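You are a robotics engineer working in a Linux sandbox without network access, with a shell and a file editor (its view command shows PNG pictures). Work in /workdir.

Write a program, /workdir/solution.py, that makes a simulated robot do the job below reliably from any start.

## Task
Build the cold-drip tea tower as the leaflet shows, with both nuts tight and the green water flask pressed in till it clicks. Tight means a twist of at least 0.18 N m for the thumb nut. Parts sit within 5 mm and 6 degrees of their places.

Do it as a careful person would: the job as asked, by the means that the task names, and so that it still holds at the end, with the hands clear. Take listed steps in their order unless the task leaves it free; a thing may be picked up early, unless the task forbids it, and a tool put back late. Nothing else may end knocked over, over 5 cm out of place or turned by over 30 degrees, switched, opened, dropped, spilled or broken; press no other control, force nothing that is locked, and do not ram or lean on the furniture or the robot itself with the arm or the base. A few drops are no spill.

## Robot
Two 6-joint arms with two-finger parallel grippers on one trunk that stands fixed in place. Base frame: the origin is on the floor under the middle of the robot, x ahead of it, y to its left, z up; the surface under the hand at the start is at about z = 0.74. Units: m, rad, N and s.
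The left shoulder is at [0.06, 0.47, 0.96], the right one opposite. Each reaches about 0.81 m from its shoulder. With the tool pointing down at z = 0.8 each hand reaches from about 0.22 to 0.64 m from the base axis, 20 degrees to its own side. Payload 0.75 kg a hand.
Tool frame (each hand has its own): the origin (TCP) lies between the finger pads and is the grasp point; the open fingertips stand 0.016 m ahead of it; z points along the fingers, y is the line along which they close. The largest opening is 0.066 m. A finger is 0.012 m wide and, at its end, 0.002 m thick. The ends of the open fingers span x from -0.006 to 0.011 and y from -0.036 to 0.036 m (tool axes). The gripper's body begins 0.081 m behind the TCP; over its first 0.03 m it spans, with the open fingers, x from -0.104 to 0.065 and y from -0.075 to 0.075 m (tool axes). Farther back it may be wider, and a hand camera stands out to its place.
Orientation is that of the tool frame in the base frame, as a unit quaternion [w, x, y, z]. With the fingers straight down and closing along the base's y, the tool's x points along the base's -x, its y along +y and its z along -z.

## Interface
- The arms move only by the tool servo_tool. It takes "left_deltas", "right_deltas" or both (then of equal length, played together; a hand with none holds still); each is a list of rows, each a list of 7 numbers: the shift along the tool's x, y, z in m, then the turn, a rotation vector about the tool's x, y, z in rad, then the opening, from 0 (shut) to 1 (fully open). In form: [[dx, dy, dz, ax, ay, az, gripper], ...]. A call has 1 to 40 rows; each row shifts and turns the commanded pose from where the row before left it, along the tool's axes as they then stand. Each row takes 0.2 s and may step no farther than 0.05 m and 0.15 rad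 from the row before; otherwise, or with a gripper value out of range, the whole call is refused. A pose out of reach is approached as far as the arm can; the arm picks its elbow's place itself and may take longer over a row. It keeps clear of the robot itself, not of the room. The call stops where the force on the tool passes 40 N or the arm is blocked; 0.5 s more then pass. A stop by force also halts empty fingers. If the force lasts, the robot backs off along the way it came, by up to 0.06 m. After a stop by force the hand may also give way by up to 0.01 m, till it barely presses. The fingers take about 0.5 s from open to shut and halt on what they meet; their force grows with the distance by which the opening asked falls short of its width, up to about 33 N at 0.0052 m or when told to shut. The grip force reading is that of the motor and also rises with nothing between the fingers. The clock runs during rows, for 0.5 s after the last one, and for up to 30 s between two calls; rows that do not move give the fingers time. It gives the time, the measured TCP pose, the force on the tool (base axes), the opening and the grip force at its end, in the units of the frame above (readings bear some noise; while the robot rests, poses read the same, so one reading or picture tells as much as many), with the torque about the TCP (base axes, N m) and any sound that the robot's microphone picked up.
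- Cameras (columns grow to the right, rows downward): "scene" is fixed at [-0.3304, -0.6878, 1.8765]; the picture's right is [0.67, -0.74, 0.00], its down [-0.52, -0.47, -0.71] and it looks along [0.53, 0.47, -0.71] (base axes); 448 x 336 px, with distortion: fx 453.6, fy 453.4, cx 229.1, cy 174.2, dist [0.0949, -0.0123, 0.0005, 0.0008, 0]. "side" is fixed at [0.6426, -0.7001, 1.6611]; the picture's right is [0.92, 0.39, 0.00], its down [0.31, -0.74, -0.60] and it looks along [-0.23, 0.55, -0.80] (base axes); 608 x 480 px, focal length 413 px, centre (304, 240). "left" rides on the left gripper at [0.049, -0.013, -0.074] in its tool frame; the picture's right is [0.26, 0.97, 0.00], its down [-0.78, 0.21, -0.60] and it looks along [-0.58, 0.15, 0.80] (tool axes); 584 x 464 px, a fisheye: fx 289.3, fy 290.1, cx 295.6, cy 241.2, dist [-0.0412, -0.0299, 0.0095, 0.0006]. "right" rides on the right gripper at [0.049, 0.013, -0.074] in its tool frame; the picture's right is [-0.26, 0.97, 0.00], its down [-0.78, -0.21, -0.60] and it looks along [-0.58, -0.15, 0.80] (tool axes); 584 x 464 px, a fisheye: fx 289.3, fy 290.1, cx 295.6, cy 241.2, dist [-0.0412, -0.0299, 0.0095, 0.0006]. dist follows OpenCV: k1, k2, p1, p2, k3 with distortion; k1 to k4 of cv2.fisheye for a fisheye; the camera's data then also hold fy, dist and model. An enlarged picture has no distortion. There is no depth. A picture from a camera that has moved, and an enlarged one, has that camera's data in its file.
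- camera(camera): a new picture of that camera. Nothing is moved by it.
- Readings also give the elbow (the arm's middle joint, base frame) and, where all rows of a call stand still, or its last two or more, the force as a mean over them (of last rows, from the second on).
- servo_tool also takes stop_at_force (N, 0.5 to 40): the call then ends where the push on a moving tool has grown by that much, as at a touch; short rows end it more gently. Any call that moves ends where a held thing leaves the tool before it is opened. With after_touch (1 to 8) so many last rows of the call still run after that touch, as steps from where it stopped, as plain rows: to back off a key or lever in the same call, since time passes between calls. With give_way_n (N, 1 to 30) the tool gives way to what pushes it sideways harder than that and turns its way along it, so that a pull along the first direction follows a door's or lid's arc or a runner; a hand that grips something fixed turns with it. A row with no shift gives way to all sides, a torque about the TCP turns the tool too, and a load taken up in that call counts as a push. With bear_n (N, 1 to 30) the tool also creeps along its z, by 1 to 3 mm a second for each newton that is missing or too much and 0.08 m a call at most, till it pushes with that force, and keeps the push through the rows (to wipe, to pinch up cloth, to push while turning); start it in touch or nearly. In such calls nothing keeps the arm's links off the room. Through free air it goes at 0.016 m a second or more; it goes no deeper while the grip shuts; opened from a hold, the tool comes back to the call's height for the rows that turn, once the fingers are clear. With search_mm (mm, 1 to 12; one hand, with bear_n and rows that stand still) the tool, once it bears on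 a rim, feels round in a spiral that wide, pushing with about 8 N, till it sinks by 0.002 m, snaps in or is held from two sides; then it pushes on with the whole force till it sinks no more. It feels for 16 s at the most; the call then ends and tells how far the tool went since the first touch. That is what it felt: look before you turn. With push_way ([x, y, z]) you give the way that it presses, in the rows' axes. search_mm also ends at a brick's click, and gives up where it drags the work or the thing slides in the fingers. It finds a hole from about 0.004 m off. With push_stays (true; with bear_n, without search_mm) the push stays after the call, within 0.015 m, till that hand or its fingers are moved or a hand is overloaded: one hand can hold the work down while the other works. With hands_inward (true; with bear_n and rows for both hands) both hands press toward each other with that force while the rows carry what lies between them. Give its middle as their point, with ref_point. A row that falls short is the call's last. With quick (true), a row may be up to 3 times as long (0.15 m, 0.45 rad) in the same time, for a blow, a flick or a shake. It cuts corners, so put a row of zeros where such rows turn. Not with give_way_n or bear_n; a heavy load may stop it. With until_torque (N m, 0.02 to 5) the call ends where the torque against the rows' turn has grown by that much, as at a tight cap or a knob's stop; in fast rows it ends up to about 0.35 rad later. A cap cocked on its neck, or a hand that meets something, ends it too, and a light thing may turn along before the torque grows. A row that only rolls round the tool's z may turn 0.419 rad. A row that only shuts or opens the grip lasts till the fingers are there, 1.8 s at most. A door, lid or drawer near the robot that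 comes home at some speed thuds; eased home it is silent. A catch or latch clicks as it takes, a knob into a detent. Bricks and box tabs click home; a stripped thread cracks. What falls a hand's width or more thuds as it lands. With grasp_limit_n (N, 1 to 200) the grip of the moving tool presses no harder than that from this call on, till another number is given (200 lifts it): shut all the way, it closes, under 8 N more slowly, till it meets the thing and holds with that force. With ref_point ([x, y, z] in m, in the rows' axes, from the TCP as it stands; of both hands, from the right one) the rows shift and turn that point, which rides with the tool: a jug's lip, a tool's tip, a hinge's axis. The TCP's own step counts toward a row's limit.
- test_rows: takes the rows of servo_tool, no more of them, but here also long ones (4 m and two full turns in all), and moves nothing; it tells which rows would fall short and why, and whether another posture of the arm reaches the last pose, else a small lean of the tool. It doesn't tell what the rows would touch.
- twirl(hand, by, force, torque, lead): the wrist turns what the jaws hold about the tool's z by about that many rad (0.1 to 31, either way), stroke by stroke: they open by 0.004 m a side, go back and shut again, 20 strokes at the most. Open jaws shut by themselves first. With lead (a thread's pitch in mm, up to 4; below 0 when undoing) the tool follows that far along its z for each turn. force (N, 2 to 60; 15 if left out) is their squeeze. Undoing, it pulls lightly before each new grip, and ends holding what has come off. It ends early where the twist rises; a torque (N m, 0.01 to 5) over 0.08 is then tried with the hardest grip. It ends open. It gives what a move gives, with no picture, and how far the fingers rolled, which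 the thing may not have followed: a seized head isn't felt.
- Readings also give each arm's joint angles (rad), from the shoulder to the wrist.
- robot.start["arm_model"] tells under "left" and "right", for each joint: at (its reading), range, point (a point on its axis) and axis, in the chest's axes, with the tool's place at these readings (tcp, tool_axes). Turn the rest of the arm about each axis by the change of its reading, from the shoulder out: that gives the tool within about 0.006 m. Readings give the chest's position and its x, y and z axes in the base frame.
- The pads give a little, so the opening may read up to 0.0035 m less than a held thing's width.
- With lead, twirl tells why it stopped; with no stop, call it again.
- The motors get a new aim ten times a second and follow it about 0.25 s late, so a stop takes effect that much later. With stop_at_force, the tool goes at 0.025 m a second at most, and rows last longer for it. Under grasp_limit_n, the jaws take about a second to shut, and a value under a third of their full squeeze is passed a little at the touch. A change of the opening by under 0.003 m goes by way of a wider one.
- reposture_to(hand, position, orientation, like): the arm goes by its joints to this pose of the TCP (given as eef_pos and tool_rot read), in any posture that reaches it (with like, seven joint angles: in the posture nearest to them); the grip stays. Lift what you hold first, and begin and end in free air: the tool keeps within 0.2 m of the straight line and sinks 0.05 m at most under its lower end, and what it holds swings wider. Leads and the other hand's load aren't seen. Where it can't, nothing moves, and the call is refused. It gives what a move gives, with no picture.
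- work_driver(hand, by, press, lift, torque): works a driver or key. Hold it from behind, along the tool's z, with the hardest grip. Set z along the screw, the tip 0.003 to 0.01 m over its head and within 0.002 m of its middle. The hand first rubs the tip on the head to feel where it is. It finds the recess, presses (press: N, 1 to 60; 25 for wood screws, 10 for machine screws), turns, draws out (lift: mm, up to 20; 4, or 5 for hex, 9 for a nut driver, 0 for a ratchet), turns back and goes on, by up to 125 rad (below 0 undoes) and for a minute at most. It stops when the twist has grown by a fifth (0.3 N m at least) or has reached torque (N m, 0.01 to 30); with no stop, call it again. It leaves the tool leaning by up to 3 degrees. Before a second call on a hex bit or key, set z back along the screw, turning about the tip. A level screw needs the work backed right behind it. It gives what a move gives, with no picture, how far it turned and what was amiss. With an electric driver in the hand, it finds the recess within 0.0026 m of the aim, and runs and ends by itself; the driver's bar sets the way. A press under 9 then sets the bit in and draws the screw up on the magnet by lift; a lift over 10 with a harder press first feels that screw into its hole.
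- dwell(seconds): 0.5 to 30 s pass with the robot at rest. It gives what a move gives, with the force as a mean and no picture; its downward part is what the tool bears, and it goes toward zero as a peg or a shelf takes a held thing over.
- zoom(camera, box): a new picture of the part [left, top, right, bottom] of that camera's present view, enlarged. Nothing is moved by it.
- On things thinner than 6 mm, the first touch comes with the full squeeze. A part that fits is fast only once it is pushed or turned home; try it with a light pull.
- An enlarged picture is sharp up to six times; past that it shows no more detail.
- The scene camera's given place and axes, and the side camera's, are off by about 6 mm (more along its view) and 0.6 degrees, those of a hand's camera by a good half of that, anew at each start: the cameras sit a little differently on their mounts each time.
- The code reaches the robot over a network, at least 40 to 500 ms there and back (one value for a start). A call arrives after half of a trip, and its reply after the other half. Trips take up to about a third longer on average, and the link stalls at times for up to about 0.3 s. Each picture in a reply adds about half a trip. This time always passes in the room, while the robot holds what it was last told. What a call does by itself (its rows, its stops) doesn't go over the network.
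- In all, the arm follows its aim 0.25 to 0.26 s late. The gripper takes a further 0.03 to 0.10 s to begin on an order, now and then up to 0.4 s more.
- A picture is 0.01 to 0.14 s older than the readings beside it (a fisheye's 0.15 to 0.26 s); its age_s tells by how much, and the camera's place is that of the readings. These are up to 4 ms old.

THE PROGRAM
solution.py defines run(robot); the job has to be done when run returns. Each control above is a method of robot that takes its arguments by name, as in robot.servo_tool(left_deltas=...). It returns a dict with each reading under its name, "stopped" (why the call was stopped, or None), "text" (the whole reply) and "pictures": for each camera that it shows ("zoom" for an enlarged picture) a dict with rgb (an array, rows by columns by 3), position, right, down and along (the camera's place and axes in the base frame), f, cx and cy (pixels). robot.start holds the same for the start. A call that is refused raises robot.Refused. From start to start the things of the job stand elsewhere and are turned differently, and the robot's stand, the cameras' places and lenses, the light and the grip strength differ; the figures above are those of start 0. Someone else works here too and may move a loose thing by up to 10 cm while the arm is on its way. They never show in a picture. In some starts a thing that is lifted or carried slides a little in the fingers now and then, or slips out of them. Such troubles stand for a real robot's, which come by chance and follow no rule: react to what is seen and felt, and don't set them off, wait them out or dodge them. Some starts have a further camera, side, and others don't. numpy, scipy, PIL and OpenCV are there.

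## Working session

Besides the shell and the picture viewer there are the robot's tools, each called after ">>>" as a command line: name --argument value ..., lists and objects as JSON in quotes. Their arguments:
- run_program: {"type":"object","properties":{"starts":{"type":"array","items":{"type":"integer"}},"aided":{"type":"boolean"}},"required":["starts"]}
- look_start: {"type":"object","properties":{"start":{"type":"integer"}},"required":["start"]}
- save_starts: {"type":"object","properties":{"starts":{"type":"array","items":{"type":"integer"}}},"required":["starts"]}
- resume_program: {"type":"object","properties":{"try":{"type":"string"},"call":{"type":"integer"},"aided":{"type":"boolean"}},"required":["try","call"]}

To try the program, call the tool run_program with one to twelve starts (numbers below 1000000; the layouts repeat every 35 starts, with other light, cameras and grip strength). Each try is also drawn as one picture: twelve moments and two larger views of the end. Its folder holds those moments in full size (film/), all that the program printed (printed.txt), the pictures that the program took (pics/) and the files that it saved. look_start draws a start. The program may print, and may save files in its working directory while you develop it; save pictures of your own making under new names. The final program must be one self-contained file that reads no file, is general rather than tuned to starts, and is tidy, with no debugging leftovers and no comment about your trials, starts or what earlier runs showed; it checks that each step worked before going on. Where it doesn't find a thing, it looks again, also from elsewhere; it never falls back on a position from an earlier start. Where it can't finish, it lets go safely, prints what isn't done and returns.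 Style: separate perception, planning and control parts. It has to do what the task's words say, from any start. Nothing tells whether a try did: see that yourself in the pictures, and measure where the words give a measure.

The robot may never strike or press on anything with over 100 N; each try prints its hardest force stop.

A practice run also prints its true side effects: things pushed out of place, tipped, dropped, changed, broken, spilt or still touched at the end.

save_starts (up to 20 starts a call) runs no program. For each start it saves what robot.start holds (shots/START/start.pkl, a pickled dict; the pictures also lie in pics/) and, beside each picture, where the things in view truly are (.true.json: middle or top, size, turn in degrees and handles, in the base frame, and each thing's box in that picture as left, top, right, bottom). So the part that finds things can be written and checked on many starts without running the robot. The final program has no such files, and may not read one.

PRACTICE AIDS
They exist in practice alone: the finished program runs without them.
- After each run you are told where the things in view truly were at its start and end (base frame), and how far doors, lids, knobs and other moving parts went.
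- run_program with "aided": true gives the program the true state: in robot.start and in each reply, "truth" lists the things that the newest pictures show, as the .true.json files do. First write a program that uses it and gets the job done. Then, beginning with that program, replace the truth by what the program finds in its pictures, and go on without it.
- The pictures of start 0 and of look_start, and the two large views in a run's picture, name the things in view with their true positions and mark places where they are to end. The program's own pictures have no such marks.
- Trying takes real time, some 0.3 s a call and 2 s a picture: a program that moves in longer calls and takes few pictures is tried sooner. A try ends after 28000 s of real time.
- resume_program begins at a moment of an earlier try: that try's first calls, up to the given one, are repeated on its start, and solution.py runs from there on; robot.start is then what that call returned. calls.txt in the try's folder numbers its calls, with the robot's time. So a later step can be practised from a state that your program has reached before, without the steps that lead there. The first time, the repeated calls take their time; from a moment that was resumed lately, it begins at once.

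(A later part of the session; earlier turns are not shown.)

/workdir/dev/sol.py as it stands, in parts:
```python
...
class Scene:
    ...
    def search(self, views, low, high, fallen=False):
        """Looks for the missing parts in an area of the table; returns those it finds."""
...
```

```bash
cd /workdir && cp -r src /tmp/src_035 && cat src/70_job.py
```

```text
# ======================================================================================
# Job: fitting one part
# ======================================================================================

class Fitting:
    """One arm holds a part over its seat and puts it in; the other one watches."""

    def __init__(self, hands, step, thing, stance):
        self.hands, self.step, self.thing, self.stance = hands, step, thing, stance
        self.arm, self.depth = hands.arms[stance.side], step.depth * MM
        self.watcher, self.shown = self.arm.partner, False
        self.left = 0.0  # how far above its seat the part should stand by itself

    def entry(self):
        """Points round the place where the part meets its seat."""
        seat, skin = self.hands.planner.seat(self.step), self.thing.solid.skin
        foot = thinned(skin[skin[:, 2] < 12 * MM], 12 * MM)
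        return np.vstack([carry(raised(seat, self.step.depth * MM + up), foot) for up in (3 * MM, 20 * MM)])

    def take_places(self):
        hands = self.hands
        hands.hover(self.stance)
        sweep = [piece for q in hands.postures(self.stance)
                 for piece in arm_pieces(self.arm.chain, q, FULL_GAP)]
        carried = [Placed(self.thing.solid, part) for part in passes(self.stance.part, self.stance.rise, 0, 0.02)]
        sight = heading(self.thing.middle - self.arm.chain.camera(self.arm.q)[:3, 3])
        _, posture = hands.planner.viewpoint(
            self.watcher.side, self.watcher.gap, self.entry(),
            hands.planner.obstacles(self.thing) + sweep, [sight - np.pi / 2, sight + np.pi / 2], 0.55, carried)
        if posture is not None:
            hands.move(self.watcher, posture)

    def measure(self, views=None):
        """Measures the part anew; returns how far it is aside of its seat, above it and turned."""
        if views is None:
            self.arm.send([], rest=1)
            views = [self.arm.look()] + self.watcher.look_closely(self.entry())
        pivot = self.arm.tool @ pose(PAD) if self.arm.held else self.thing.frame
        self.shown = self.hands.scene.measure_at_tower(self.thing, views, pivot) > SHOWS
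        if self.arm.held:
            self.arm.hold(self.thing)
        if not self.hands.scene.tower_shows:
            raise Setback("the tower is no longer where it was")
        return self.offset()

    def offset(self):
        twist = difference(self.thing.frame, self.seat())
        return length(twist[:2]), twist[2], length(twist[3:])

    def seat(self):
        """Where the part belongs, turned as little as may be from how it is turned now."""
        seat, axes = self.hands.planner.seat(self.step), upright(self.thing.frame)[:3, :3]
        if self.thing.kind.period:
            axes = about_z(wrap(heading(seat[:3, 0]) - heading(axes[:, 0]), self.thing.kind.period)) @ axes
        return pose(seat[:3, 3], axes)

    def goal(self, height):
        return raised(self.seat(), height) @ inverse(self.arm.grip)

    @property
    def foot(self):
        return self.arm.grip[:3, 3]

    def align(self):
        """Makes the part plumb and upright: just above its entry, unless it is in already."""
        for _ in range(4):
            aside, height, turned = self.measure()
            if not self.shown or turned > 0.6:
                raise Setback(f"the {self.thing.kind.name} isn't held as it should be")
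            if aside < 1.5 * MM and turned < 0.02 and height < self.depth + 8 * MM:
                return
            if height < self.depth - 4 * MM:
                self.arm.lower(self.goal(height), self.foot, 1.5 * MM, 0.02)
                return
            if height < self.depth + 3 * MM:
                self.arm.rise(self.depth + 12 * MM - height)
            self.arm.lower(self.goal(self.depth + 5 * MM), self.foot, 0.8 * MM, 0.012)

    def sink(self):
        """Lowers the part till it bears on something."""
        arm, entered = self.arm, self.depth - 2 * MM
        if self.offset()[1] > self.depth + 1.5 * MM:
            if arm.lower(self.goal(entered), self.foot, 0.4 * MM, stride=2.5 * MM, push=2.5) > 1.2 * MM:
                return
        if self.offset()[1] > 25 * MM and arm.lower(self.goal(entered - 8 * MM), self.foot, stride=3 * MM) < 2 * MM:
            if arm.lower(self.goal(8 * MM), self.foot, 2 * MM, 0.025) > 2 * MM:
                return
        arm.lower(self.goal(-8 * MM), self.foot, stride=3 * MM)

    def is_home(self):
        """With a sieve or a spreader, the fingertips may meet the rim below before it is quite down."""
        return self.offset()[1] < (4.5 if self.thing.kind in (SIEVE, SPREADER) else 2) * MM

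    def insert(self):
        """Puts the part in; where it catches on a rim, eases it toward the middle."""
        self.align()
        for attempt in range(12):
            self.sink()
            aside, height, turned = self.measure()
            if self.is_home():
                return
            if aside > 2.5 * MM or turned > 0.06 or attempt % 4 == 3:
                self.arm.rise(10 * MM)
                self.align()
            else:
                miss = self.arm.miss(self.goal(height), self.foot)
                feel = about_z(2.4 * attempt)[:, 0] * 0.3 * MM
                self.arm.nudge(miss[:3] + unit(miss[:3] + feel) * 0.7 * MM, miss[3:] * (turned > 0.015), self.foot)
        raise Setback(f"the {self.thing.kind.name} doesn't go in")

    def withdraw(self):
        self.hands.let_go(self.stance)
        if self.thing.kind is POST:
            self.arm.nudge(-self.arm.tool[:3, 2] * 50 * MM)
        else:
            self.arm.rise(Planner.rise_over(self.thing, self.stance.grasp, self.stance.part, 5 * MM))

    def sits(self, views=None):
        self.thing.frame = raised(self.seat(), self.left)
        aside, height, turned = self.measure(views)
        return self.shown and aside < 3.5 * MM and abs(height - self.left) < 2.5 * MM and turned < 0.08

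    def check(self):
        """Sees that the part sits in its seat, if need be from elsewhere, and counts it as built."""
        if not self.sits():
            arms = self.hands.go_round(self.entry(), (0.9, -0.9), 0.6)
            if not self.sits([view for arm in arms for view in arm.look_closely(self.entry())]):
                if self.shown:
                    raise Setback(f"the {self.thing.kind.name} doesn't sit right")
                raise Lost(self.thing, "is not in its seat")
        self.hands.scene.straighten()
        self.hands.scene.built[self.thing] = self.thing.frame = raised(self.seat(), self.left)

    def run(self):
        try:
            self.take_places()
            self.insert()
        except Lost:
            if self.offset()[0] > 20 * MM:
                raise
        self.withdraw()
        self.check()


class Dropping(Fitting):
    """The fingers don't fit into the sieve, so the tea ball is let go in its mouth."""

    def insert(self):
        self.align()
        self.arm.lower(self.goal(0), self.foot, 1.5 * MM, stride=3 * MM)

    def check(self):
        self.step = self.step._replace(height=4, depth=20)
        self.thing.frame = self.seat()
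        sieve = self.hands.scene.all_of(SIEVE)[0]
        if not any(holds_tea(sieve, view) for arm in self.hands.go_round(self.entry(), (0, 2, -2), 1.5)
                   for view in arm.look_closely(carry(sieve.frame, sieve.solid.skin))):
            raise Lost(self.thing, "is not in the sieve")
        self.hands.scene.built[self.thing] = self.thing.frame


class Pressing(Fitting):
    """The flask is home only once it has clicked."""

    def insert(self):
        self.arm.heard = ""
        super().insert()

    def is_home(self):
        return "snap" in self.arm.heard or "click" in self.arm.heard

    def sink(self):
        super().sink()
        for push in (6, 9, 12, 15):
            if not self.is_home() and self.offset()[1] < self.depth / 2:
                self.arm.lower(self.goal(-8 * MM), self.foot, 3 * MM, stride=3 * MM, push=push)

    def sits(self, views=None):
        return super().sits(views) and self.is_home()


class Screwing(Fitting):
    """Turns a nut down its stud stroke by stroke, the tilted hand swinging round the stud.

    The fingers can give their full twist only on two of the nut's ten flats. Where they slip
    over its corners, the stroke ends, and the next one begins a third of a flat farther round.
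    """

    PITCH, TRAVEL = 1.25 * MM, 7.5 * MM
    STRIDE, CREEP, FLAT = np.radians([15, 4, 36])
    FELT, FIRM = 0.1, 0.19  # N m
    PROOF = 0.11  # N m: by how much a stroke's twists must exceed FIRM, in all, for the nut to be tight

    def __init__(self, hands, step, nut):
        hands.scene.straighten()
        super().__init__(hands, step._replace(height=step.height - self.TRAVEL / MM), nut, hands.planner.turning(nut))
        self.left, self.idle = self.offset()[1], []
        self.ran_freely, self.excesses = np.inf, []

    def run(self):
        for _ in range(4):
            self.find()
            try:
                self.tighten()
            except Lost:
                self.hands.let_go(self.stance)
            self.arm.rise(self.stance.rise)
            if self.is_tight():
                self.left = 0.0
                return self.check()
        raise Setback("the fingers keep slipping off the nut")

    def is_tight(self):
        """Two strokes, each with a fresh grip, have proved it; or a weak grip has done all it can."""
        excesses = np.array(self.excesses)
        return (excesses >= self.PROOF).sum() >= 2 or (excesses > 0).sum() >= 7

    def find(self):
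        self.take_places()
        if not self.sits():
            self.check()
            self.take_places()
        self.left = np.clip(self.offset()[1], 0, self.TRAVEL)
        self.hands.scene.straighten()

    def tighten(self):
        arm, stance, start = self.arm, self.stance, 0.0
        seat = pose(self.seat()[:3, 3], stance.part[:3, :3])
        arm.set_gap(opening_for(stance.grasp.width))
        for _ in range(int(60 / stance.sweep) + 12):
            nut = self.hands.scene.built[self.thing] = raised(seat, self.left)
            self.hands.close_on(self.thing, stance._replace(part=spun(nut, -start)), 0.7 * MM)
            end, slipped = self.stroke(nut, start)
            self.hands.let_go(stance)
            if self.is_tight():
                return
            if len(self.excesses) > 15:
                break
            self.left = max(self.left - (end - start) / (2 * np.pi) * self.PITCH, 0)
            start = (start + slipped * self.FLAT / 3) % (self.FLAT - 0.01) * bool(self.excesses)
            back = np.array([spun(raised(nut, 7 * MM), -angle) for angle in np.linspace(end, start, 5)])
            arm.travel(arm.chain.joints(back @ stance.grasp.frame, stance.flipped), rest=1)
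        raise Setback("the nut doesn't get tight")

    def stroke(self, nut, angle):
        """Turns on as far as the arm or the nut allows; tells to what angle, and if the fingers slipped."""
        arm, sweep = self.arm, self.stance.sweep
        excess = peak = resisted = 0.0
        slipped = False
        while angle < sweep - 0.01 and excess < self.PROOF and not slipped:
            stride = min(self.stride(), sweep - angle)
            angle, foot = angle + stride, arm.grip[:3, 3]
            miss = arm.miss(spun(nut, -angle) @ inverse(arm.grip), foot)
            lift = np.clip(arm.borne - 1, -2, 2) * 0.3 * MM + min(miss[2] + 1.5 * MM, 0)
            arm.nudge(np.r_[miss[:2], lift], miss[3:], foot, pace=0.028)
            twist = self.beyond_friction(angle, arm.moment[2])
            self.ran_freely = (self.ran_freely + stride) if twist < self.FELT else 0
            excess, peak = excess + max(twist - self.FIRM, 0), max(peak, twist)
            resisted += stride * (twist > self.FELT)
            slipped = peak > 1.3 * self.FELT and twist < peak - 0.06 or resisted > 0.5
        if self.ran_freely > self.FLAT:
            self.excesses.clear()
        else:
            self.excesses.append(excess)
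        return angle, excess < self.PROOF and slipped

    def stride(self):
        if self.ran_freely < self.FLAT:
            return self.CREEP
        return self.STRIDE if self.left > 0.4 * self.PITCH else self.STRIDE / 2

    def beyond_friction(self, angle, moment):
        """A moment, less what the joints' friction gave at this angle while the nut ran freely."""
        if self.left > 3 * self.PITCH and len(self.idle) < 24 and moment < 0.5:
            self.idle.append((angle, moment))
        angles, moments = np.transpose(self.idle or [(0, 0.07)])
        twist = moment - np.average(moments, weights=np.exp(-np.abs(angles - angle) / 0.15))
        if abs(twist) < 0.06:
            self.idle.append((angle, moment))
        return twist


# ======================================================================================
# Job: the whole tower
# ======================================================================================

SURVEY = (
    (0.36, 0.40, 1.00, 0.2, -0.2, 0.6), (0.52, 0.35, 1.01, -0.3, -0.2, 0.5),
    (0.51, 0.50, 1.05, -0.7, 0, 0.8), (0.52, 0.49, 1.05, -1.3, -0.2, -0.1),
    (0.52, 0.22, 0.96, -1.5, -0.1, 0.6), (0.48, 0.15, 0.97, -1.5, 0.9, 0.2),
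    (0.54, 0.04, 0.97, -0.2, 0.6, 0.6), (0.46, 0.03, 1.00, -0.4, 0.7, -0.9),
    (0.39, 0.13, 0.96, -1.6, -0.2, -0.8), (0.46, 0.18, 0.99, 0.7, -0.6, 0.9),
    (0.31, 0.21, 1.03, -0.4, 1.0, 0.5), (0.49, 0.47, 1.01, -0.6, 0.9, -0.7))
ALL_ROUND = np.arange(5) * 2 * np.pi / 5


class Job:
    """Works through the steps; after a setback it frees the hands, looks again and goes on."""

    PATIENCE = 12

    def __init__(self, robot):
        self.hands = Hands(robot)
        self.scene, self.planner = self.hands.scene, self.hands.planner
        self.surveys = self.done = 0
        self.move = self.lost = None

    # ---- looking

    def survey(self):
        """Pictures of the whole table from both hands, from other places each time."""
        views, random = [], np.random.default_rng(self.surveys)
        stops = SURVEY + random.normal(0, [0.015, 0.04, 0, 0.4, 0.15, 0.4], np.shape(SURVEY)) * (self.surveys > 0)
        self.surveys += 1
        for side, arm in self.hands.arms.items():
            self.hands.park(arm.partner)
            clearance, mirror = Clearance(arm.chain, arm.gap, self.planner.obstacles()), SIDES[side]
            for x, y, z, azimuth, tilt, roll in stops:
                q = arm.chain.motor_joints(pose((x, mirror * y, z), aimed(mirror * azimuth, tilt, mirror * roll)))
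                if strain(q) < np.inf and clearance.at(q) > 20 * MM:
                    self.hands.move(arm, q)
                    views.append(arm.look())
        return views

    def take_stock(self):
        while self.scene.missing() and self.surveys < 3:
            self.scene.take_stock(self.survey())
        if not self.scene.all_of(PLINTH):
            self.look_for(PLINTH)
        self.scene.built = {plinth: plinth.frame for plinth in self.scene.all_of(PLINTH)}

    def look_for(self, kind):
        for _ in range(3):
            self.scene.review(self.survey(), *TABLE_AREA)
            if self.scene.loose(kind):
                return
        raise Stuck(f"the {kind.name} is nowhere to be seen")

    def look_round(self, place):
        """Looks for missing parts near a place on the table."""
        spots = circle(0.1, TABLE_Z + 20 * MM, 0.03, place)[0]
        views = [arm.look() for arm in self.hands.go_round(spots, ALL_ROUND, 1.05)]
        self.scene.review(views, place - 0.25, place + 0.25)

    def look_for_tower(self):
        spots = np.vstack([circle(0.14, thing.middle[2], 0.1, thing.middle[:2])[0] for thing in self.scene.built])
        self.scene.find_tower([arm.look() for arm in self.hands.go_round(thinned(spots, 0.08), ALL_ROUND, 0.9)])
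        if not self.scene.tower_shows:
            self.scene.find_tower(self.survey())
        if not self.scene.tower_shows:
            raise Setback("the tower is nowhere to be seen")

    # ---- setbacks

    def persist(self, task, *arguments):
        for _ in range(self.PATIENCE):
            try:
                self.recover()
                return task(*arguments)
            except Setback as setback:
                print(f"Setback: {setback}")
                if isinstance(setback, Lost):
                    self.lost = setback.thing
                elif self.move:
                    self.planner.shun(self.move.take)
        raise Stuck("too many setbacks")

    def recover(self):
        self.scene.straighten()
        if self.move:
            self.hands.break_off(self.move)
            self.move = None
        if not self.scene.tower_shows:
            self.look_for_tower()
        if self.lost:
            lost, self.lost = self.lost, None
            self.scene.forget(lost)
            self.look_round(lost.middle[:2])

    # ---- building

    def make(self, move, step=None):
        self.move = move
        if move.how == "tow":
            self.hands.tow(move.thing, move.take, move.put)
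        else:
            self.hands.take(move.thing, move.take)
            if move.how == "set down":
                self.hands.set_down(move.thing, move.put)
            else:
                fitting = {TEA_BALL: Dropping, FLASK: Pressing}.get(step.kind, Fitting)
                fitting(self.hands, step, move.thing, move.put).run()
        self.move = None

    def clear_site(self):
        """Fetches the parts that could not be reached past the tower later."""
        for thing in dict.fromkeys(self.planner.hemmed_in()):
            if move := self.planner.aside(thing):
                self.make(move)

    def do(self, step):
        for _ in range(self.PATIENCE):
            if len(self.scene.built) > self.done + 1:
                break
            if not self.scene.loose(step.kind):
                self.look_for(step.kind)
            self.make(self.planner.next_move(step), step)
        else:
            raise Setback(f"the {step.kind.name} gets no nearer to its seat")
        if step.kind is NUT:
            screwing = Screwing(self.hands, step, list(self.scene.built)[-1])
            self.move = Move(0, "turn", screwing.thing, screwing.stance, screwing.stance)
            screwing.run()
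            self.move = None

    def clear_hands(self):
        for arm in self.hands.arms.values():
            self.hands.move(arm, PARKED)

    def run(self):
        try:
            self.persist(self.take_stock)
            self.persist(self.clear_site)
            for step in STEPS[self.done:]:
                self.persist(self.do, step)
                self.done += 1
        except Stuck as reason:
            print(f"Giving up: {reason}")
        self.lost, self.scene.tower_shows = None, True
        with contextlib.suppress(Stuck):
            self.persist(self.clear_hands)
        left = [step.kind.name for step in STEPS[self.done:]]
        print("Not done: " + ", ".join(left) if left else "The tower is built.")


def run(robot):
    Job(robot).run()
```

```bash
cd /workdir && ./lg 035_start159 | grep -E "stroke|SETBACK|turning|STEP thumb" | cut -c1-230
```

```text
 619 874 CHECKPOINT STEP thumb nut real 1419 cpu 153 06:36
 659 926 turning r c0.6 t42 sw120 at [534 -162 1039] q[0.3 0.6 1 0.7 1.4 -1.3]
 681 966 stroke 0 120 gap 27.1 left 7.5 M [9 6 4 1 6 9 6 8] net [0 -1 -1 -1 1 1 -1 0] true [529 -167 1030] y94.0 t0
 696 986 stroke 0 120 gap 26.2 left 7.1 M [2 9 7 0 4 8 9 5] net [-5 3 2 -2 -1 0 2 -3] true [529 -167 1030] y-26.0 t0
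 709 1005 stroke 0 120 gap 26.8 left 6.7 M [7 3 9 2 3 6 11 7] net [1 -4 4 0 -2 -2 4 0] true [529 -166 1029] y-139.0 t0
 722 1023 stroke 0 120 gap 27.3 left 6.2 M [5 7 10 5 5 6 6 8] net [-1 1 4 3 0 -1 -2 1] true [529 -167 1029] y102.0 t0
 734 1041 stroke 0 120 gap 26.4 left 5.8 M [15 5 3 -1 6 4 11 8] net [9 -1 -3 -4 1 -3 4 1] true [530 -167 1028] y-21.0 t0
 750 1062 stroke 0 120 gap 26.2 left 5.4 M [6 8 6 3 10 6 7 9] net [0 2 0 0 5 -1 -1 2] true [530 -165 1028] y-138.0 t0
 764 1082 stroke 0 120 gap 26.6 left 5.0 M [6 6 1 2 6 7 5 8] net [0 0 -5 -1 1 0 -3 0] true [528 -165 1028] y110.0 t1
 777 1100 stroke 0 120 gap 26.8 left 4.6 M [5 8 9 -1 9 9 10 8] net [-1 2 4 -4 4 2 3 0] true [530 -166 1027] y-10.0 t0
 789 1118 stroke 0 120 gap 26.2 left 4.2 M [11 9 5 3 4 4 6 7] net [5 3 -1 0 -2 -3 -2 -1] true [530 -167 1027] y-131.0 t0
 802 1137 stroke 0 120 gap 26.7 left 3.7 M [4 9 5 3 5 8 6 7] net [-2 2 -1 0 0 1 -2 -1] true [529 -166 1026] y114.0 t0
 815 1156 stroke 0 120 gap 27.2 left 3.3 M [6 7 9 7 7 4 8 8] net [0 0 4 4 2 -3 1 0] true [529 -165 1026] y2.0 t1
 827 1174 stroke 0 120 gap 27.0 left 2.9 M [8 10 8 9 6 9 4 7] net [2 3 2 6 0 2 -3 -1] true [530 -167 1026] y-117.0 t0
 839 1192 stroke 0 120 gap 25.9 left 2.5 M [14 11 10 4 8 8 9 12] net [8 4 4 0 2 1 2 5] true [530 -167 1025] y121.0 t0
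 851 1209 stroke 0 120 gap 26.4 left 2.1 M [8 8 8 4 3 11 7 9] net [2 1 2 0 -3 4 0 1] true [530 -166 1025] y6.0 t0
 867 1230 stroke 0 120 gap 27.2 left 1.7 M [8 9 6 3 4 5 11 9] net [2 2 0 -1 -2 -2 4 1] true [530 -166 1024] y-112.0 t0
 880 1248 stroke 0 120 gap 26.8 left 1.2 M [12 8 4 1 8 12 4 7] net [5 1 -2 -3 2 5 -4 -1] true [528 -167 1024] y124.0 t0
 892 1266 stroke 0 120 gap 25.9 left 0.8 M [8 8 6 -1 6 11 8 8] net [1 1 0 -5 0 4 1 0] true [530 -167 1024] y6.0 t0
 916 1292 stroke 0 120 gap 27.1 left 0.4 M [8 7 8 7 8 6 1 1 1 3 4 6 4 8 11 9] net [1 0 1 0 1 0 -4 -3 -3 -3 -2 -1 -3 1 3 1] true [530 -167 1023] y-113.0 t0
 927 1307 stroke 0 45 slip gap 26.6 left 0.0 M [11 8 9 15 20 25 15] net [4 1 2 8 13 19 9] true [530 -168 1023] y-156.0 t0
 940 1321 stroke 12 48 slip gap 27.2 left 0.0 M [18 8 9 15 20 23 21 23 9] net [11 1 2 8 13 16 15 17 3] true [527 -170 1023] y-158.0 t1
 952 1334 stroke 24 48 slip gap 26.6 left 0.0 M [7 16 24 25 25 3] net [0 9 17 19 19 -3] true [527 -169 1023] y-158.0 t1
 960 1344 stroke 1 17 slip gap 26.1 left 0.0 M [30 25 24 11] net [23 18 17 4] true [528 -170 1023] y-159.0 t1
 967 1353 stroke 13 21 slip gap 26.8 left 0.0 M [23 9] net [16 2] true [529 -168 1023] y-159.0 t0
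 979 1366 stroke 25 49 slip gap 26.6 left 0.0 M [4 18 23 23 19 9] net [-3 11 16 17 13 4] true [527 -169 1023] y-159.0 t1
 987 1376 stroke 1 13 slip gap 26.1 left 0.0 M [25 24 15] net [17 17 8] true [530 -170 1023] y-160.0 t0
 994 1384 stroke 13 21 slip gap 26.8 left 0.0 M [24 10] net [17 3] true [529 -170 1023] y-160.0 t0
1004 1395 stroke 25 49 slip gap 26.7 left 0.0 M [8 18 22 24 19 10] net [1 11 15 18 13 4] true [527 -169 1023] y-160.0 t1
1013 1405 stroke 2 14 slip gap 26.1 left 0.0 M [25 27 18] net [17 20 11] true [530 -168 1023] y-163.0 t0
1022 1416 stroke 14 22 slip gap 26.9 left 0.0 M [24 4] net [17 -4] true [528 -169 1023] y-163.0 t0
1035 1428 stroke 26 54 slip gap 27.3 left 0.0 M [5 12 18 23 23 22 6] net [-2 5 11 17 17 16 1] true [526 -170 1023] y-163.0 t1
1043 1438 stroke 2 18 slip gap 25.9 left 0.0 M [23 24 22 12] net [15 17 15 5] true [528 -171 1023] y-163.0 t1
1053 1450 stroke 14 22 slip gap 26.8 left 0.0 M [26 6] net [18 -2] true [529 -169 1023] y-164.0 t0
1068 1465 stroke 26 54 slip gap 26.8 left 0.0 M [8 13 15 19 21 20 5] net [1 6 8 13 15 14 0] true [526 -169 1023] y-163.0 t1
1076 1475 stroke 3 19 slip gap 26.1 left 0.0 M [25 28 25 6] net [17 21 18 -2] true [529 -170 1023] y-164.0 t1
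1077 1476 SETBACK do the nut doesn't get tight
1081 1481 CHECKPOINT STEP thumb nut real 2287 cpu 171 06:51
1081 1481 turning r c1.0 t39 sw120 at [534 -162 1031] q[0.4 0.6 1 0.7 1.4 -1.3]
1097 1499 stroke 0 16 slip gap 26.4 left 0.1 M [25 29 13] net [18 22 6] true [530 -168 1023] y-164.0 t0
1103 1506 stroke 12 20 slip gap 26.1 left 0.0 M [27 10] net [20 3] true [529 -169 1023] y-164.0 t0
1116 1519 stroke 24 52 slip gap 26.7 left 0.0 M [3 5 15 16 20 27 11] net [-7 -5 9 10 14 21 5] true [528 -169 1023] y-165.0 t1
1125 1530 stroke 1 17 slip gap 26.2 left 0.0 M [22 27 30 23] net [13 18 21 14] true [530 -168 1023] y-165.0 t0
1133 1540 stroke 13 25 slip gap 26.1 left 0.0 M [24 18 5] net [15 9 -3] true [529 -171 1023] y-165.0 t1
1147 1555 stroke 25 53 slip gap 26.7 left 0.0 M [2 6 15 13 18 28 15] net [-4 1 9 7 11 20 5] true [528 -168 1023] y-165.0 t1
1155 1565 stroke 1 17 slip gap 26.1 left 0.0 M [20 25 32 24] net [13 18 25 17] true [530 -168 1023] y-166.0 t0
1162 1574 stroke 13 21 slip gap 26.3 left 0.0 M [21 7] net [14 1] true [530 -170 1023] y-165.0 t0
1175 1587 stroke 25 57 slip gap 26.7 left 0.0 M [4 11 12 19 18 25 20 3] net [-1 6 5 10 8 14 8 -9] true [527 -171 1023] y-165.0 t1
1184 1598 stroke 2 22 slip gap 26.0 left 0.0 M [25 25 27 24 8] net [18 18 20 17 1] true [528 -170 1023] y-166.0 t1
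1191 1602 CHECKPOINT STEP thumb nut real 2452 cpu 176 06:53
1235 1651 turning r c1.3 t54 sw90 at [533 -28 1037] q[0.5 0.7 0.8 0.9 1.2 -1.2]
1254 1681 stroke 0 90 gap 26.7 left 7.5 M [6 6 1 9 12 8] net [0 0 -1 2 1 -1] true [530 -32 1030] y-175.0 t0
1265 1697 stroke 0 90 gap 26.8 left 7.2 M [5 10 2 8 7 10] net [-1 3 -1 0 -3 1] true [531 -31 1030] y103.0 t0
1276 1713 stroke 0 90 gap 26.9 left 6.9 M [7 7 3 6 6 6] net [1 0 -1 -2 -3 -3] true [531 -32 1030] y8.0 t0
1287 1729 stroke 0 90 gap 26.3 left 6.6 M [7 8 3 7 8 9] net [1 1 -1 0 0 1] true [530 -31 1029] y-78.0 t0
1297 1744 stroke 0 90 gap 27.4 left 6.2 M [6 8 3 6 11 8] net [0 1 -1 -1 3 -1] true [530 -32 1029] y-168.0 t0
1308 1760 stroke 0 90 gap 25.9 left 5.9 M [8 6 2 4 3 6] net [2 -1 -2 -3 -5 -2] true [530 -31 1029] y104.0 t0
1321 1778 stroke 0 90 gap 27.3 left 5.6 M [5 8 2 7 8 2] net [-1 1 -2 0 0 -6] true [531 -31 1028] y14.0 t0
1332 1794 stroke 0 90 gap 26.3 left 5.3 M [8 10 1 5 8 9] net [2 3 -3 -2 0 1] true [531 -31 1028] y-75.0 t0
1343 1810 stroke 0 90 gap 27.3 left 5.0 M [10 7 1 8 8 8] net [4 0 -3 2 0 0] true [531 -31 1028] y-164.0 t0
1353 1826 stroke 0 90 gap 26.0 left 4.7 M [11 7 2 5 5 9] net [4 0 -2 -2 -3 1] true [532 -31 1027] y106.0 t0
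1365 1843 stroke 0 90 gap 26.9 left 4.4 M [5 3 0 8 5 7] net [-2 -4 -4 2 -3 -1] true [531 -31 1027] y16.0 t0
1375 1857 stroke 0 90 gap 26.0 left 4.1 M [9 6 -2 6 7 5] net [2 -1 -5 0 0 -3] true [531 -31 1027] y-74.0 t0
1387 1874 stroke 0 90 gap 26.9 left 3.7 M [7 6 -1 7 8 5] net [0 -1 -4 1 1 -3] true [531 -31 1026] y-163.0 t0
1401 1894 stroke 0 90 gap 26.3 left 3.4 M [11 8 4 7 11 5] net [4 2 1 1 4 -3] true [531 -31 1026] y107.0 t0
1411 1909 stroke 0 90 gap 27.0 left 3.1 M [7 9 4 5 7 7] net [0 2 1 -1 -1 -1] true [532 -31 1026] y18.0 t0
1422 1926 stroke 0 90 gap 26.0 left 2.8 M [4 5 0 6 7 8] net [-3 -2 -3 0 0 1] true [531 -32 1026] y-73.0 t0
1432 1941 stroke 0 90 gap 27.0 left 2.5 M [3 4 5 7 7 9] net [-4 -2 2 1 0 1] true [531 -31 1025] y-162.0 t0
1443 1957 stroke 0 90 gap 26.0 left 2.2 M [9 8 2 5 7 12] net [2 2 -1 -1 0 4] true [530 -31 1025] y108.0 t0
1457 1975 stroke 0 90 gap 27.2 left 1.9 M [6 8 3 6 12 10] net [-1 2 0 0 5 2] true [531 -31 1025] y19.0 t0
1472 1994 stroke 0 90 gap 26.1 left 1.6 M [6 3 1 7 8 12] net [-1 -3 -2 1 0 4] true [532 -32 1024] y-71.0 t0
1483 2011 stroke 0 90 gap 27.1 left 1.2 M [8 8 2 8 8 3] net [1 2 -1 2 0 -5] true [530 -32 1024] y-152.0 t0
1494 2027 stroke 0 90 gap 26.5 left 0.9 M [9 11 0 10 6 10] net [2 5 -3 4 -2 2] true [529 -32 1024] y114.0 t0
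1504 2042 stroke 0 90 gap 26.4 left 0.6 M [10 6 0 11 9 7] net [3 0 -3 5 1 -1] true [530 -32 1023] y31.0 t0
1521 2062 stroke 0 90 gap 26.8 left 0.3 M [7 9 9 6 3 3 3 4 7 10 9 6] net [0 2 2 0 -2 0 -2 -2 0 2 1 -2] true [528 -33 1023] y-48.0 t1
1533 2078 stroke 0 45 slip gap 26.3 left 0.0 M [7 7 10 10 18 22 -4] net [0 0 3 4 13 18 -7] true [527 -32 1023] y-88.0 t1
1544 2091 stroke 12 36 slip gap 26.9 left 0.0 M [5 12 15 22 29 9] net [-2 5 8 15 23 4] true [524 -34 1024] y-88.0 t1
1556 2104 stroke 24 44 slip gap 26.3 left 0.0 M [17 19 18 26 3] net [10 13 13 22 -1] true [526 -32 1023] y-89.0 t1
1566 2115 stroke 1 21 slip gap 26.0 left 0.0 M [22 26 26 24 3] net [15 19 19 17 -4] true [529 -32 1023] y-101.0 t0
1577 2127 stroke 13 41 slip gap 26.0 left 0.0 M [19 15 11 17 14 28 18] net [12 8 4 10 8 23 14] true [524 -35 1024] y-101.0 t1
1585 2136 stroke 25 41 slip gap 25.6 left 0.0 M [12 13 22 13] net [5 7 17 9] true [523 -35 1024] y-101.0 t2
1595 2148 stroke 1 21 slip gap 26.3 left 0.0 M [10 26 31 28 16] net [3 19 24 21 9] true [529 -32 1023] y-101.0 t0
1603 2157 stroke 13 25 gap 26.1 left 0.0 M [27 31 34] net [20 24 27] true [531 -32 1023] y-111.0 t0
1612 2167 stroke 13 33 slip gap 26.3 left 0.0 M [22 25 27 26 4] net [15 18 20 19 -2] true [527 -32 1023] y-111.0 t1
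1618 2175 stroke 25 33 slip gap 26.2 left 0.0 M [22 1] net [15 -5] true [529 -32 1023] y-111.0 t0
1630 2189 stroke 2 34 slip gap 26.8 left 0.0 M [2 18 13 18 29 24 25 9] net [-5 11 6 11 22 17 18 3] true [527 -32 1023] y-111.0 t1
```

```bash
cd /workdir && cat > dev/nutcurve.py <<'E'
import re,glob,sys,numpy as np
for f in sorted(sum([glob.glob(f'runs/{r}_start*/log.txt') for r in sys.argv[1:]],[])):
    nuts=[];cur=None
    for l in open(f):
        m=re.search(r'stroke (\d+) (\d+) (slip)? ?gap ([\d.]+) left ([\d.]+) M \[(.*?)\] net \[(.*?)\](?: true \[(.*?)\] y(-?[\d.]+))?',l)
        if m:
            a,b,sl,gap,left,M,net,pos,y=m.groups()
            if float(left)>7.2 and (cur is None or len(cur)>3): cur=[];nuts.append(cur)
            if cur is None: cur=[];nuts.append(cur)
            cur.append((int(a),int(b),bool(sl),[int(x) for x in net.split()],None if y is None else float(y),float(left)))
    for n in nuts:
        tot=0;prev=None;out=[]
        for a,b,sl,net,y,left in n:
            if y is None: tot+=b-a; prev=None if prev is None else prev-(b-a); continue
            tot+= (b-a) if prev is None else ((prev-y+60)%360-60)
            prev=y
            if left<1 and (max(net)>9): out.append(f'{tot-2160:.0f}:{max(net)}{"s" if sl else ""}')
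        print(f.split('/')[1],' '.join(out))
E
./q dev/nutcurve.py 035
```

```text
035_start107 64:21s 65:28 67:25
035_start107 5:15 11:26s 12:26 12:23s 13:23s 13:21s 13:25s 14:21s
035_start119 -4:11 6:22s 6:13s 6:19s 7:22s 7:17s 7:19s 8:22s 8:13s 8:20s 8:20s 8:13s 9:18s 9:19s 10:17s 11:26s
035_start119 34:28s 34:23s 36:27 36:20s 37:23s 37:16s 37:20s 37:24s
035_start140 17:33 17:31
035_start140 12:28 13:30
035_start147 70:19s 74:29 75:32 2160:35 2161:37
035_start159 10:19s 12:17s 12:19s 13:23s 13:16s 13:17s 14:17s 14:17s 14:18s 17:20s 17:17s 17:17s 17:17s 18:18s 17:15s 18:21s 18:22s 18:20s 19:21s 19:21s 19:15s 19:20s 20:25s 19:14s 19:14s 20:20s
035_start159 3:18s 3:23s 4:22s 16:19s 16:23s 16:17s 16:24s 26:27 26:20s 26:15s 26:22s
035_start175 28:31 31:33
035_start175 12:28 13:32
035_start176 7:15s 16:26 15:21s 16:29
035_start176 18:33 19:33
035_start179 18:23s 18:24 18:23s 18:26s 18:18s 19:25s 19:21s 20:14s 20:29
035_start179 10:32 10:28
035_start181 14:26 16:31
035_start181 30:29 45:36
035_start188 28:27 28:29s 29:31
035_start188 10:28 12:38
035_start191 32:27 33:32
035_start191 22:27 23:33
035_start192 12:23s 15:34 17:36
035_start192 23:37 36:27
```

```bash
cd /workdir && ls runs/035_start159 && sed -n 920,930p runs/035_start159/calls.txt | cut -c1-300; ./lg 035_start159 915 962 | cut -c1-200; ls dev; ls runs | cut -d_ -f1 | sort | uniq -c
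```

```text
calls.txt
ck
film
film.png
log.txt
m
pics
printed.txt
sol_used.py
solution.py
920 1300.4 s servo_tool
921 1301.7 s servo_tool
922 1302.5 s servo_tool
923 1303.4 s servo_tool
924 1304.2 s servo_tool
925 1305.1 s servo_tool
926 1305.9 s servo_tool
927 1306.8 s servo_tool
928 1308.3 s servo_tool
929 1310.9 s servo_tool
930 1311.8 s servo_tool
 915 1291  nudge r [0.4 -0.2 -0.1] [1.4 -3.6 -127.3] went [0.3 -0.2 0] F [-4.9 -0.1 0.6] 1.2
 916 1292  nudge r [0.1 -0 0.1] [6.4 5.3 -131] went [0.4 -0.5 -0.2] F [-5.8 -0.6 0.5] 1.2
 916 1292 stroke 0 120 gap 27.1 left 0.4 M [8 7 8 7 8 6 1 1 1 3 4 6 4 8 11 9] net [1 0 1 0 1 0 -4 -3 -3 -3 -2 -1 -3 1 3 1] true [530 -167 1023] y-113.0 t0
 917 1294 gap r (0.0475,) 47.2
 918 1298 travel r 5 dq [0.4 -0.2 2.6 -1.6 1.4 0.4]
 919 1299  nudge r [0.8 0 -6.4] went [0.3 0 -5.6] F [0.9 -0.2 1.4] 1.3
 919 1299 lower r miss [0.4 0.1 -0.8 1 3.9 -5.5] F [0.9 0.1 1.4]
 920 1300 gap r (0, 200) 26.6
 921 1302  nudge r [0.3 -0.1 0.4] [0 0 -130.9] went [0.5 -0.2 0] F [6.6 -1 0.8] 0.0
 922 1302  nudge r [-0.3 0.1 -0.3] [1.3 -0.6 -132.9] went [0.1 0 0.1] F [5.8 0.3 0.4] -0.3
 923 1303  nudge r [-0.4 0.2 -0.4] [4.9 1.6 -137.4] went [-0.4 0.2 0.1] F [5.4 -0.6 -0.8] -1.5
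 924 1304  nudge r [0 -0 -0.6] [10.8 4.6 -128.6] went [0.1 -0.1 -0] F [4.5 0.6 0.5] -0.1
 925 1305  nudge r [-0.1 0 -0.3] [10 2.9 -132] went [-0.7 0.2 0.1] F [5.9 -1.1 0.9] 0.2
 926 1306  nudge r [0.6 -0.2 -0.2] [8.7 6.5 -68.1] went [0.3 -0.1 -0.1] F [4.5 -2.1 0.4] -0.1
 927 1307  nudge r [0.4 -0 -0.3] [6.4 8.8 -73.9] went [1.2 0.3 0.2] F [4.7 -1.5 1.3] 0.7
 927 1307 stroke 0 45 slip gap 26.6 left 0.0 M [11 8 9 15 20 25 15] net [4 1 2 8 13 19 9] true [530 -168 1023] y-156.0 t0
 928 1308 gap r (0.0475,) 47.3
 929 1311 travel r 5 dq [0.2 -1.5 0.1 -1.5 2 4.4]
 930 1312  nudge r [0.5 0 -7.5] went [0.3 0.2 -8.4] F [0.7 -0.2 1.7] 1.6
 930 1312 lower r miss [0.3 -0.1 0.9 -0.6 5.1 -3] F [0.7 0.1 1.7]
 931 1313 gap r (0, 200) 27.2
 932 1314  nudge r [0.3 -0.1 0.4] [0 0 -69.8] went [0.8 0.2 0] F [5.6 0.5 1.3] 0.6
 933 1315  nudge r [-0.5 -0.4 -0.1] [-0.1 5.5 -84.3] went [-0.2 -0.4 -0] F [6.5 0.4 1.1] 0.3
 934 1316  nudge r [-0.4 0.1 -0.2] [3.9 -1.8 -62.1] went [-0.4 0.4 0.1] F [7.2 0 -0.1] -1.0
 935 1317  nudge r [0.1 -0.3 -0.6] [3.8 3.2 -68.4] went [-0.5 0.4 -0.2] F [6.5 0.1 0.2] -0.6
 936 1318  nudge r [0.6 -0.8 -0.5] [3.9 0.8 -74.1] went [0.4 -0.7 0.2] F [5.4 0.4 0.7] 0.0
 937 1318  nudge r [0.2 -0 -0.3] [7.3 0.6 -69.9] went [0.3 0.5 -0.1] F [6.3 0.5 1.3] 0.5
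 938 1319  nudge r [-0.2 -0.5 -0.1] [4.7 3.3 -74] went [-0.6 -0.2 -0.1] F [5.7 0.4 1.6] 0.9
 939 1320  nudge r [0.5 -0.3 -0] [3 6.1 -71.4] went [1.2 -0.4 0.2] F [6.7 0.7 0.4] -0.4
 940 1321  nudge r [-0.8 0.1 -0.4] [1 -3 -67.7] went [-0.4 -0.1 -0] F [6.2 0.4 1.3] 0.5
 940 1321 stroke 12 48 slip gap 27.2 left 0.0 M [18 8 9 15 20 23 21 23 9] net [11 1 2 8 13 16 15 17 3] true [527 -170 1023] y-158.0 t1
 941 1323 gap r (0.0475,) 47.4
 942 1325 travel r 5 dq [-0.5 0.7 -1.7 -1 2.4 0.7]
 943 1326  nudge r [0 0 -7] went [-0.5 -0.9 -8.1] F [0.3 0.6 2.3] 2.3
 944 1326  nudge r [0.5 1.2 0] went [1.3 0.5 1.4] F [-4.4 0.3 -0.6] -0.1
 945 1327  nudge r [-0.8 0.7 0] went [-0.6 0.1 -0.2] F [-3.4 0.2 -0.7] -0.3
 945 1327 lower r miss [-0.4 0.5 -0.2 -1.2 -5.2 1.6] F [-3.2 -1.1 -0.7]
 946 1329 gap r (0, 200) 26.6
 947 1330  nudge r [-0.1 0.1 -0.1] [0 0 -69.8] went [0.1 0.5 -0.1] F [5.5 -0.4 0] -0.7
 948 1331  nudge r [-0.3 -0.3 -0.5] [-1.4 4 -74.6] went [-0.1 -0 0] F [5.3 -1 0.9] 0.3
 949 1332  nudge r [-0.2 -0.3 -0.2] [5.2 3.4 -73] went [-0.6 -0.1 -0] F [6.4 -0.2 1.3] 0.5
 950 1333  nudge r [0.4 -0.2 -0.1] [4.6 5.1 -75.6] went [0.4 0.4 0.1] F [5.8 -0.5 1.5] 0.8
 951 1334  nudge r [0 -0.6 -0.1] [4.4 2.7 -70.1] went [0.5 0.3 -0] F [6.8 -0.3 1.3] 0.4
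 952 1334  nudge r [-0.5 -0.9 -0.2] [3.9 5.5 -66.8] went [-0.1 0.2 0.1] F [6.7 0.4 1.8] 1.0
 952 1334 stroke 24 48 slip gap 26.6 left 0.0 M [7 16 24 25 25 3] net [0 9 17 19 19 -3] true [527 -169 1023] y-158.0 t1
 953 1336 gap r (0.0475,) 47.5
 954 1339 travel r 5 dq [-2 1.1 -0.1 3.5 5.9 -2.4]
 955 1340  nudge r [0.8 0.4 -6.7] went [0.6 0 -7.1] F [0.8 -0.7 1.3] 1.2
 955 1340 lower r miss [0.1 0.5 0.4 -2.4 1 -5.5] F [1 -0.4 1.3]
 956 1341 gap r (0, 200) 26.1
 957 1342  nudge r [0.1 -0 0.6] [0 0 -69.8] went [0.4 0.3 -0.1] F [6 -0.1 0.9] 0.2
 958 1342  nudge r [-0.3 -0.4 -0.2] [-1.8 4.6 -77.4] went [0.1 0.6 0.1] F [6.7 -0.1 0.8] -0.0
 959 1343  nudge r [-0.5 -0.9 -0.3] [9.2 3 -73] went [-0.3 0.8 0.2] F [7 0.2 0.2] -0.7
 960 1344  nudge r [-0.2 -1.8 -0.5] [7.8 2.1 -69.2] went [-0.3 -0.6 0] F [6.5 1.3 1.6] 0.8
 960 1344 stroke 1 17 slip gap 26.1 left 0.0 M [30 25 24 11] net [23 18 17 4] true [528 -170 1023] y-159.0 t1
 961 1346 gap r (0.0475,) 47.6
 962 1348 travel r 5 dq [2.2 -4.8 -5.7 -0.9 7.5 3.2]
X_004_start0.npy
X_004_start16.npy
X_004_start6.npy
__pycache__
ba0.py
ba_004_start0.pkl
ba_004_start16.pkl
ba_004_start6.pkl
ball.py
build.sh
dims.py
draw.py
ed.py
fallen.py
fing.py
fit0.py
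fit1.py
hist.py
hooks.py
jumps.py
kin0.py
knob.py
lay.py
lib0.py
load5.py
map.py
meas.py
mem.py
near.py
nutcurve.py
nutgap.py
offline.py
old.py
qlook.py
remeasure.py
repo.py
research.py
restock.py
rev.py
set12.pkl
set17.pkl
set18.pkl
shove.py
show.py
sol.py
topple.py
towershare.py
trk.py
turns.py
util.py
zc.py
      1 002
      1 003
      3 004
      1 005
      2 006
      2 007
      1 008
      2 009
      1 010
      3 011
      1 012
      1 013
      3 014
      1 015
      1 016
      1 017
      1 018
      1 019
      1 020
      1 021
      1 022
      1 023
      8 024
      4 025
     12 026
      1 027
     12 028
     12 029
      8 030
     10 031
     12 032
      3 034
     12 035
```

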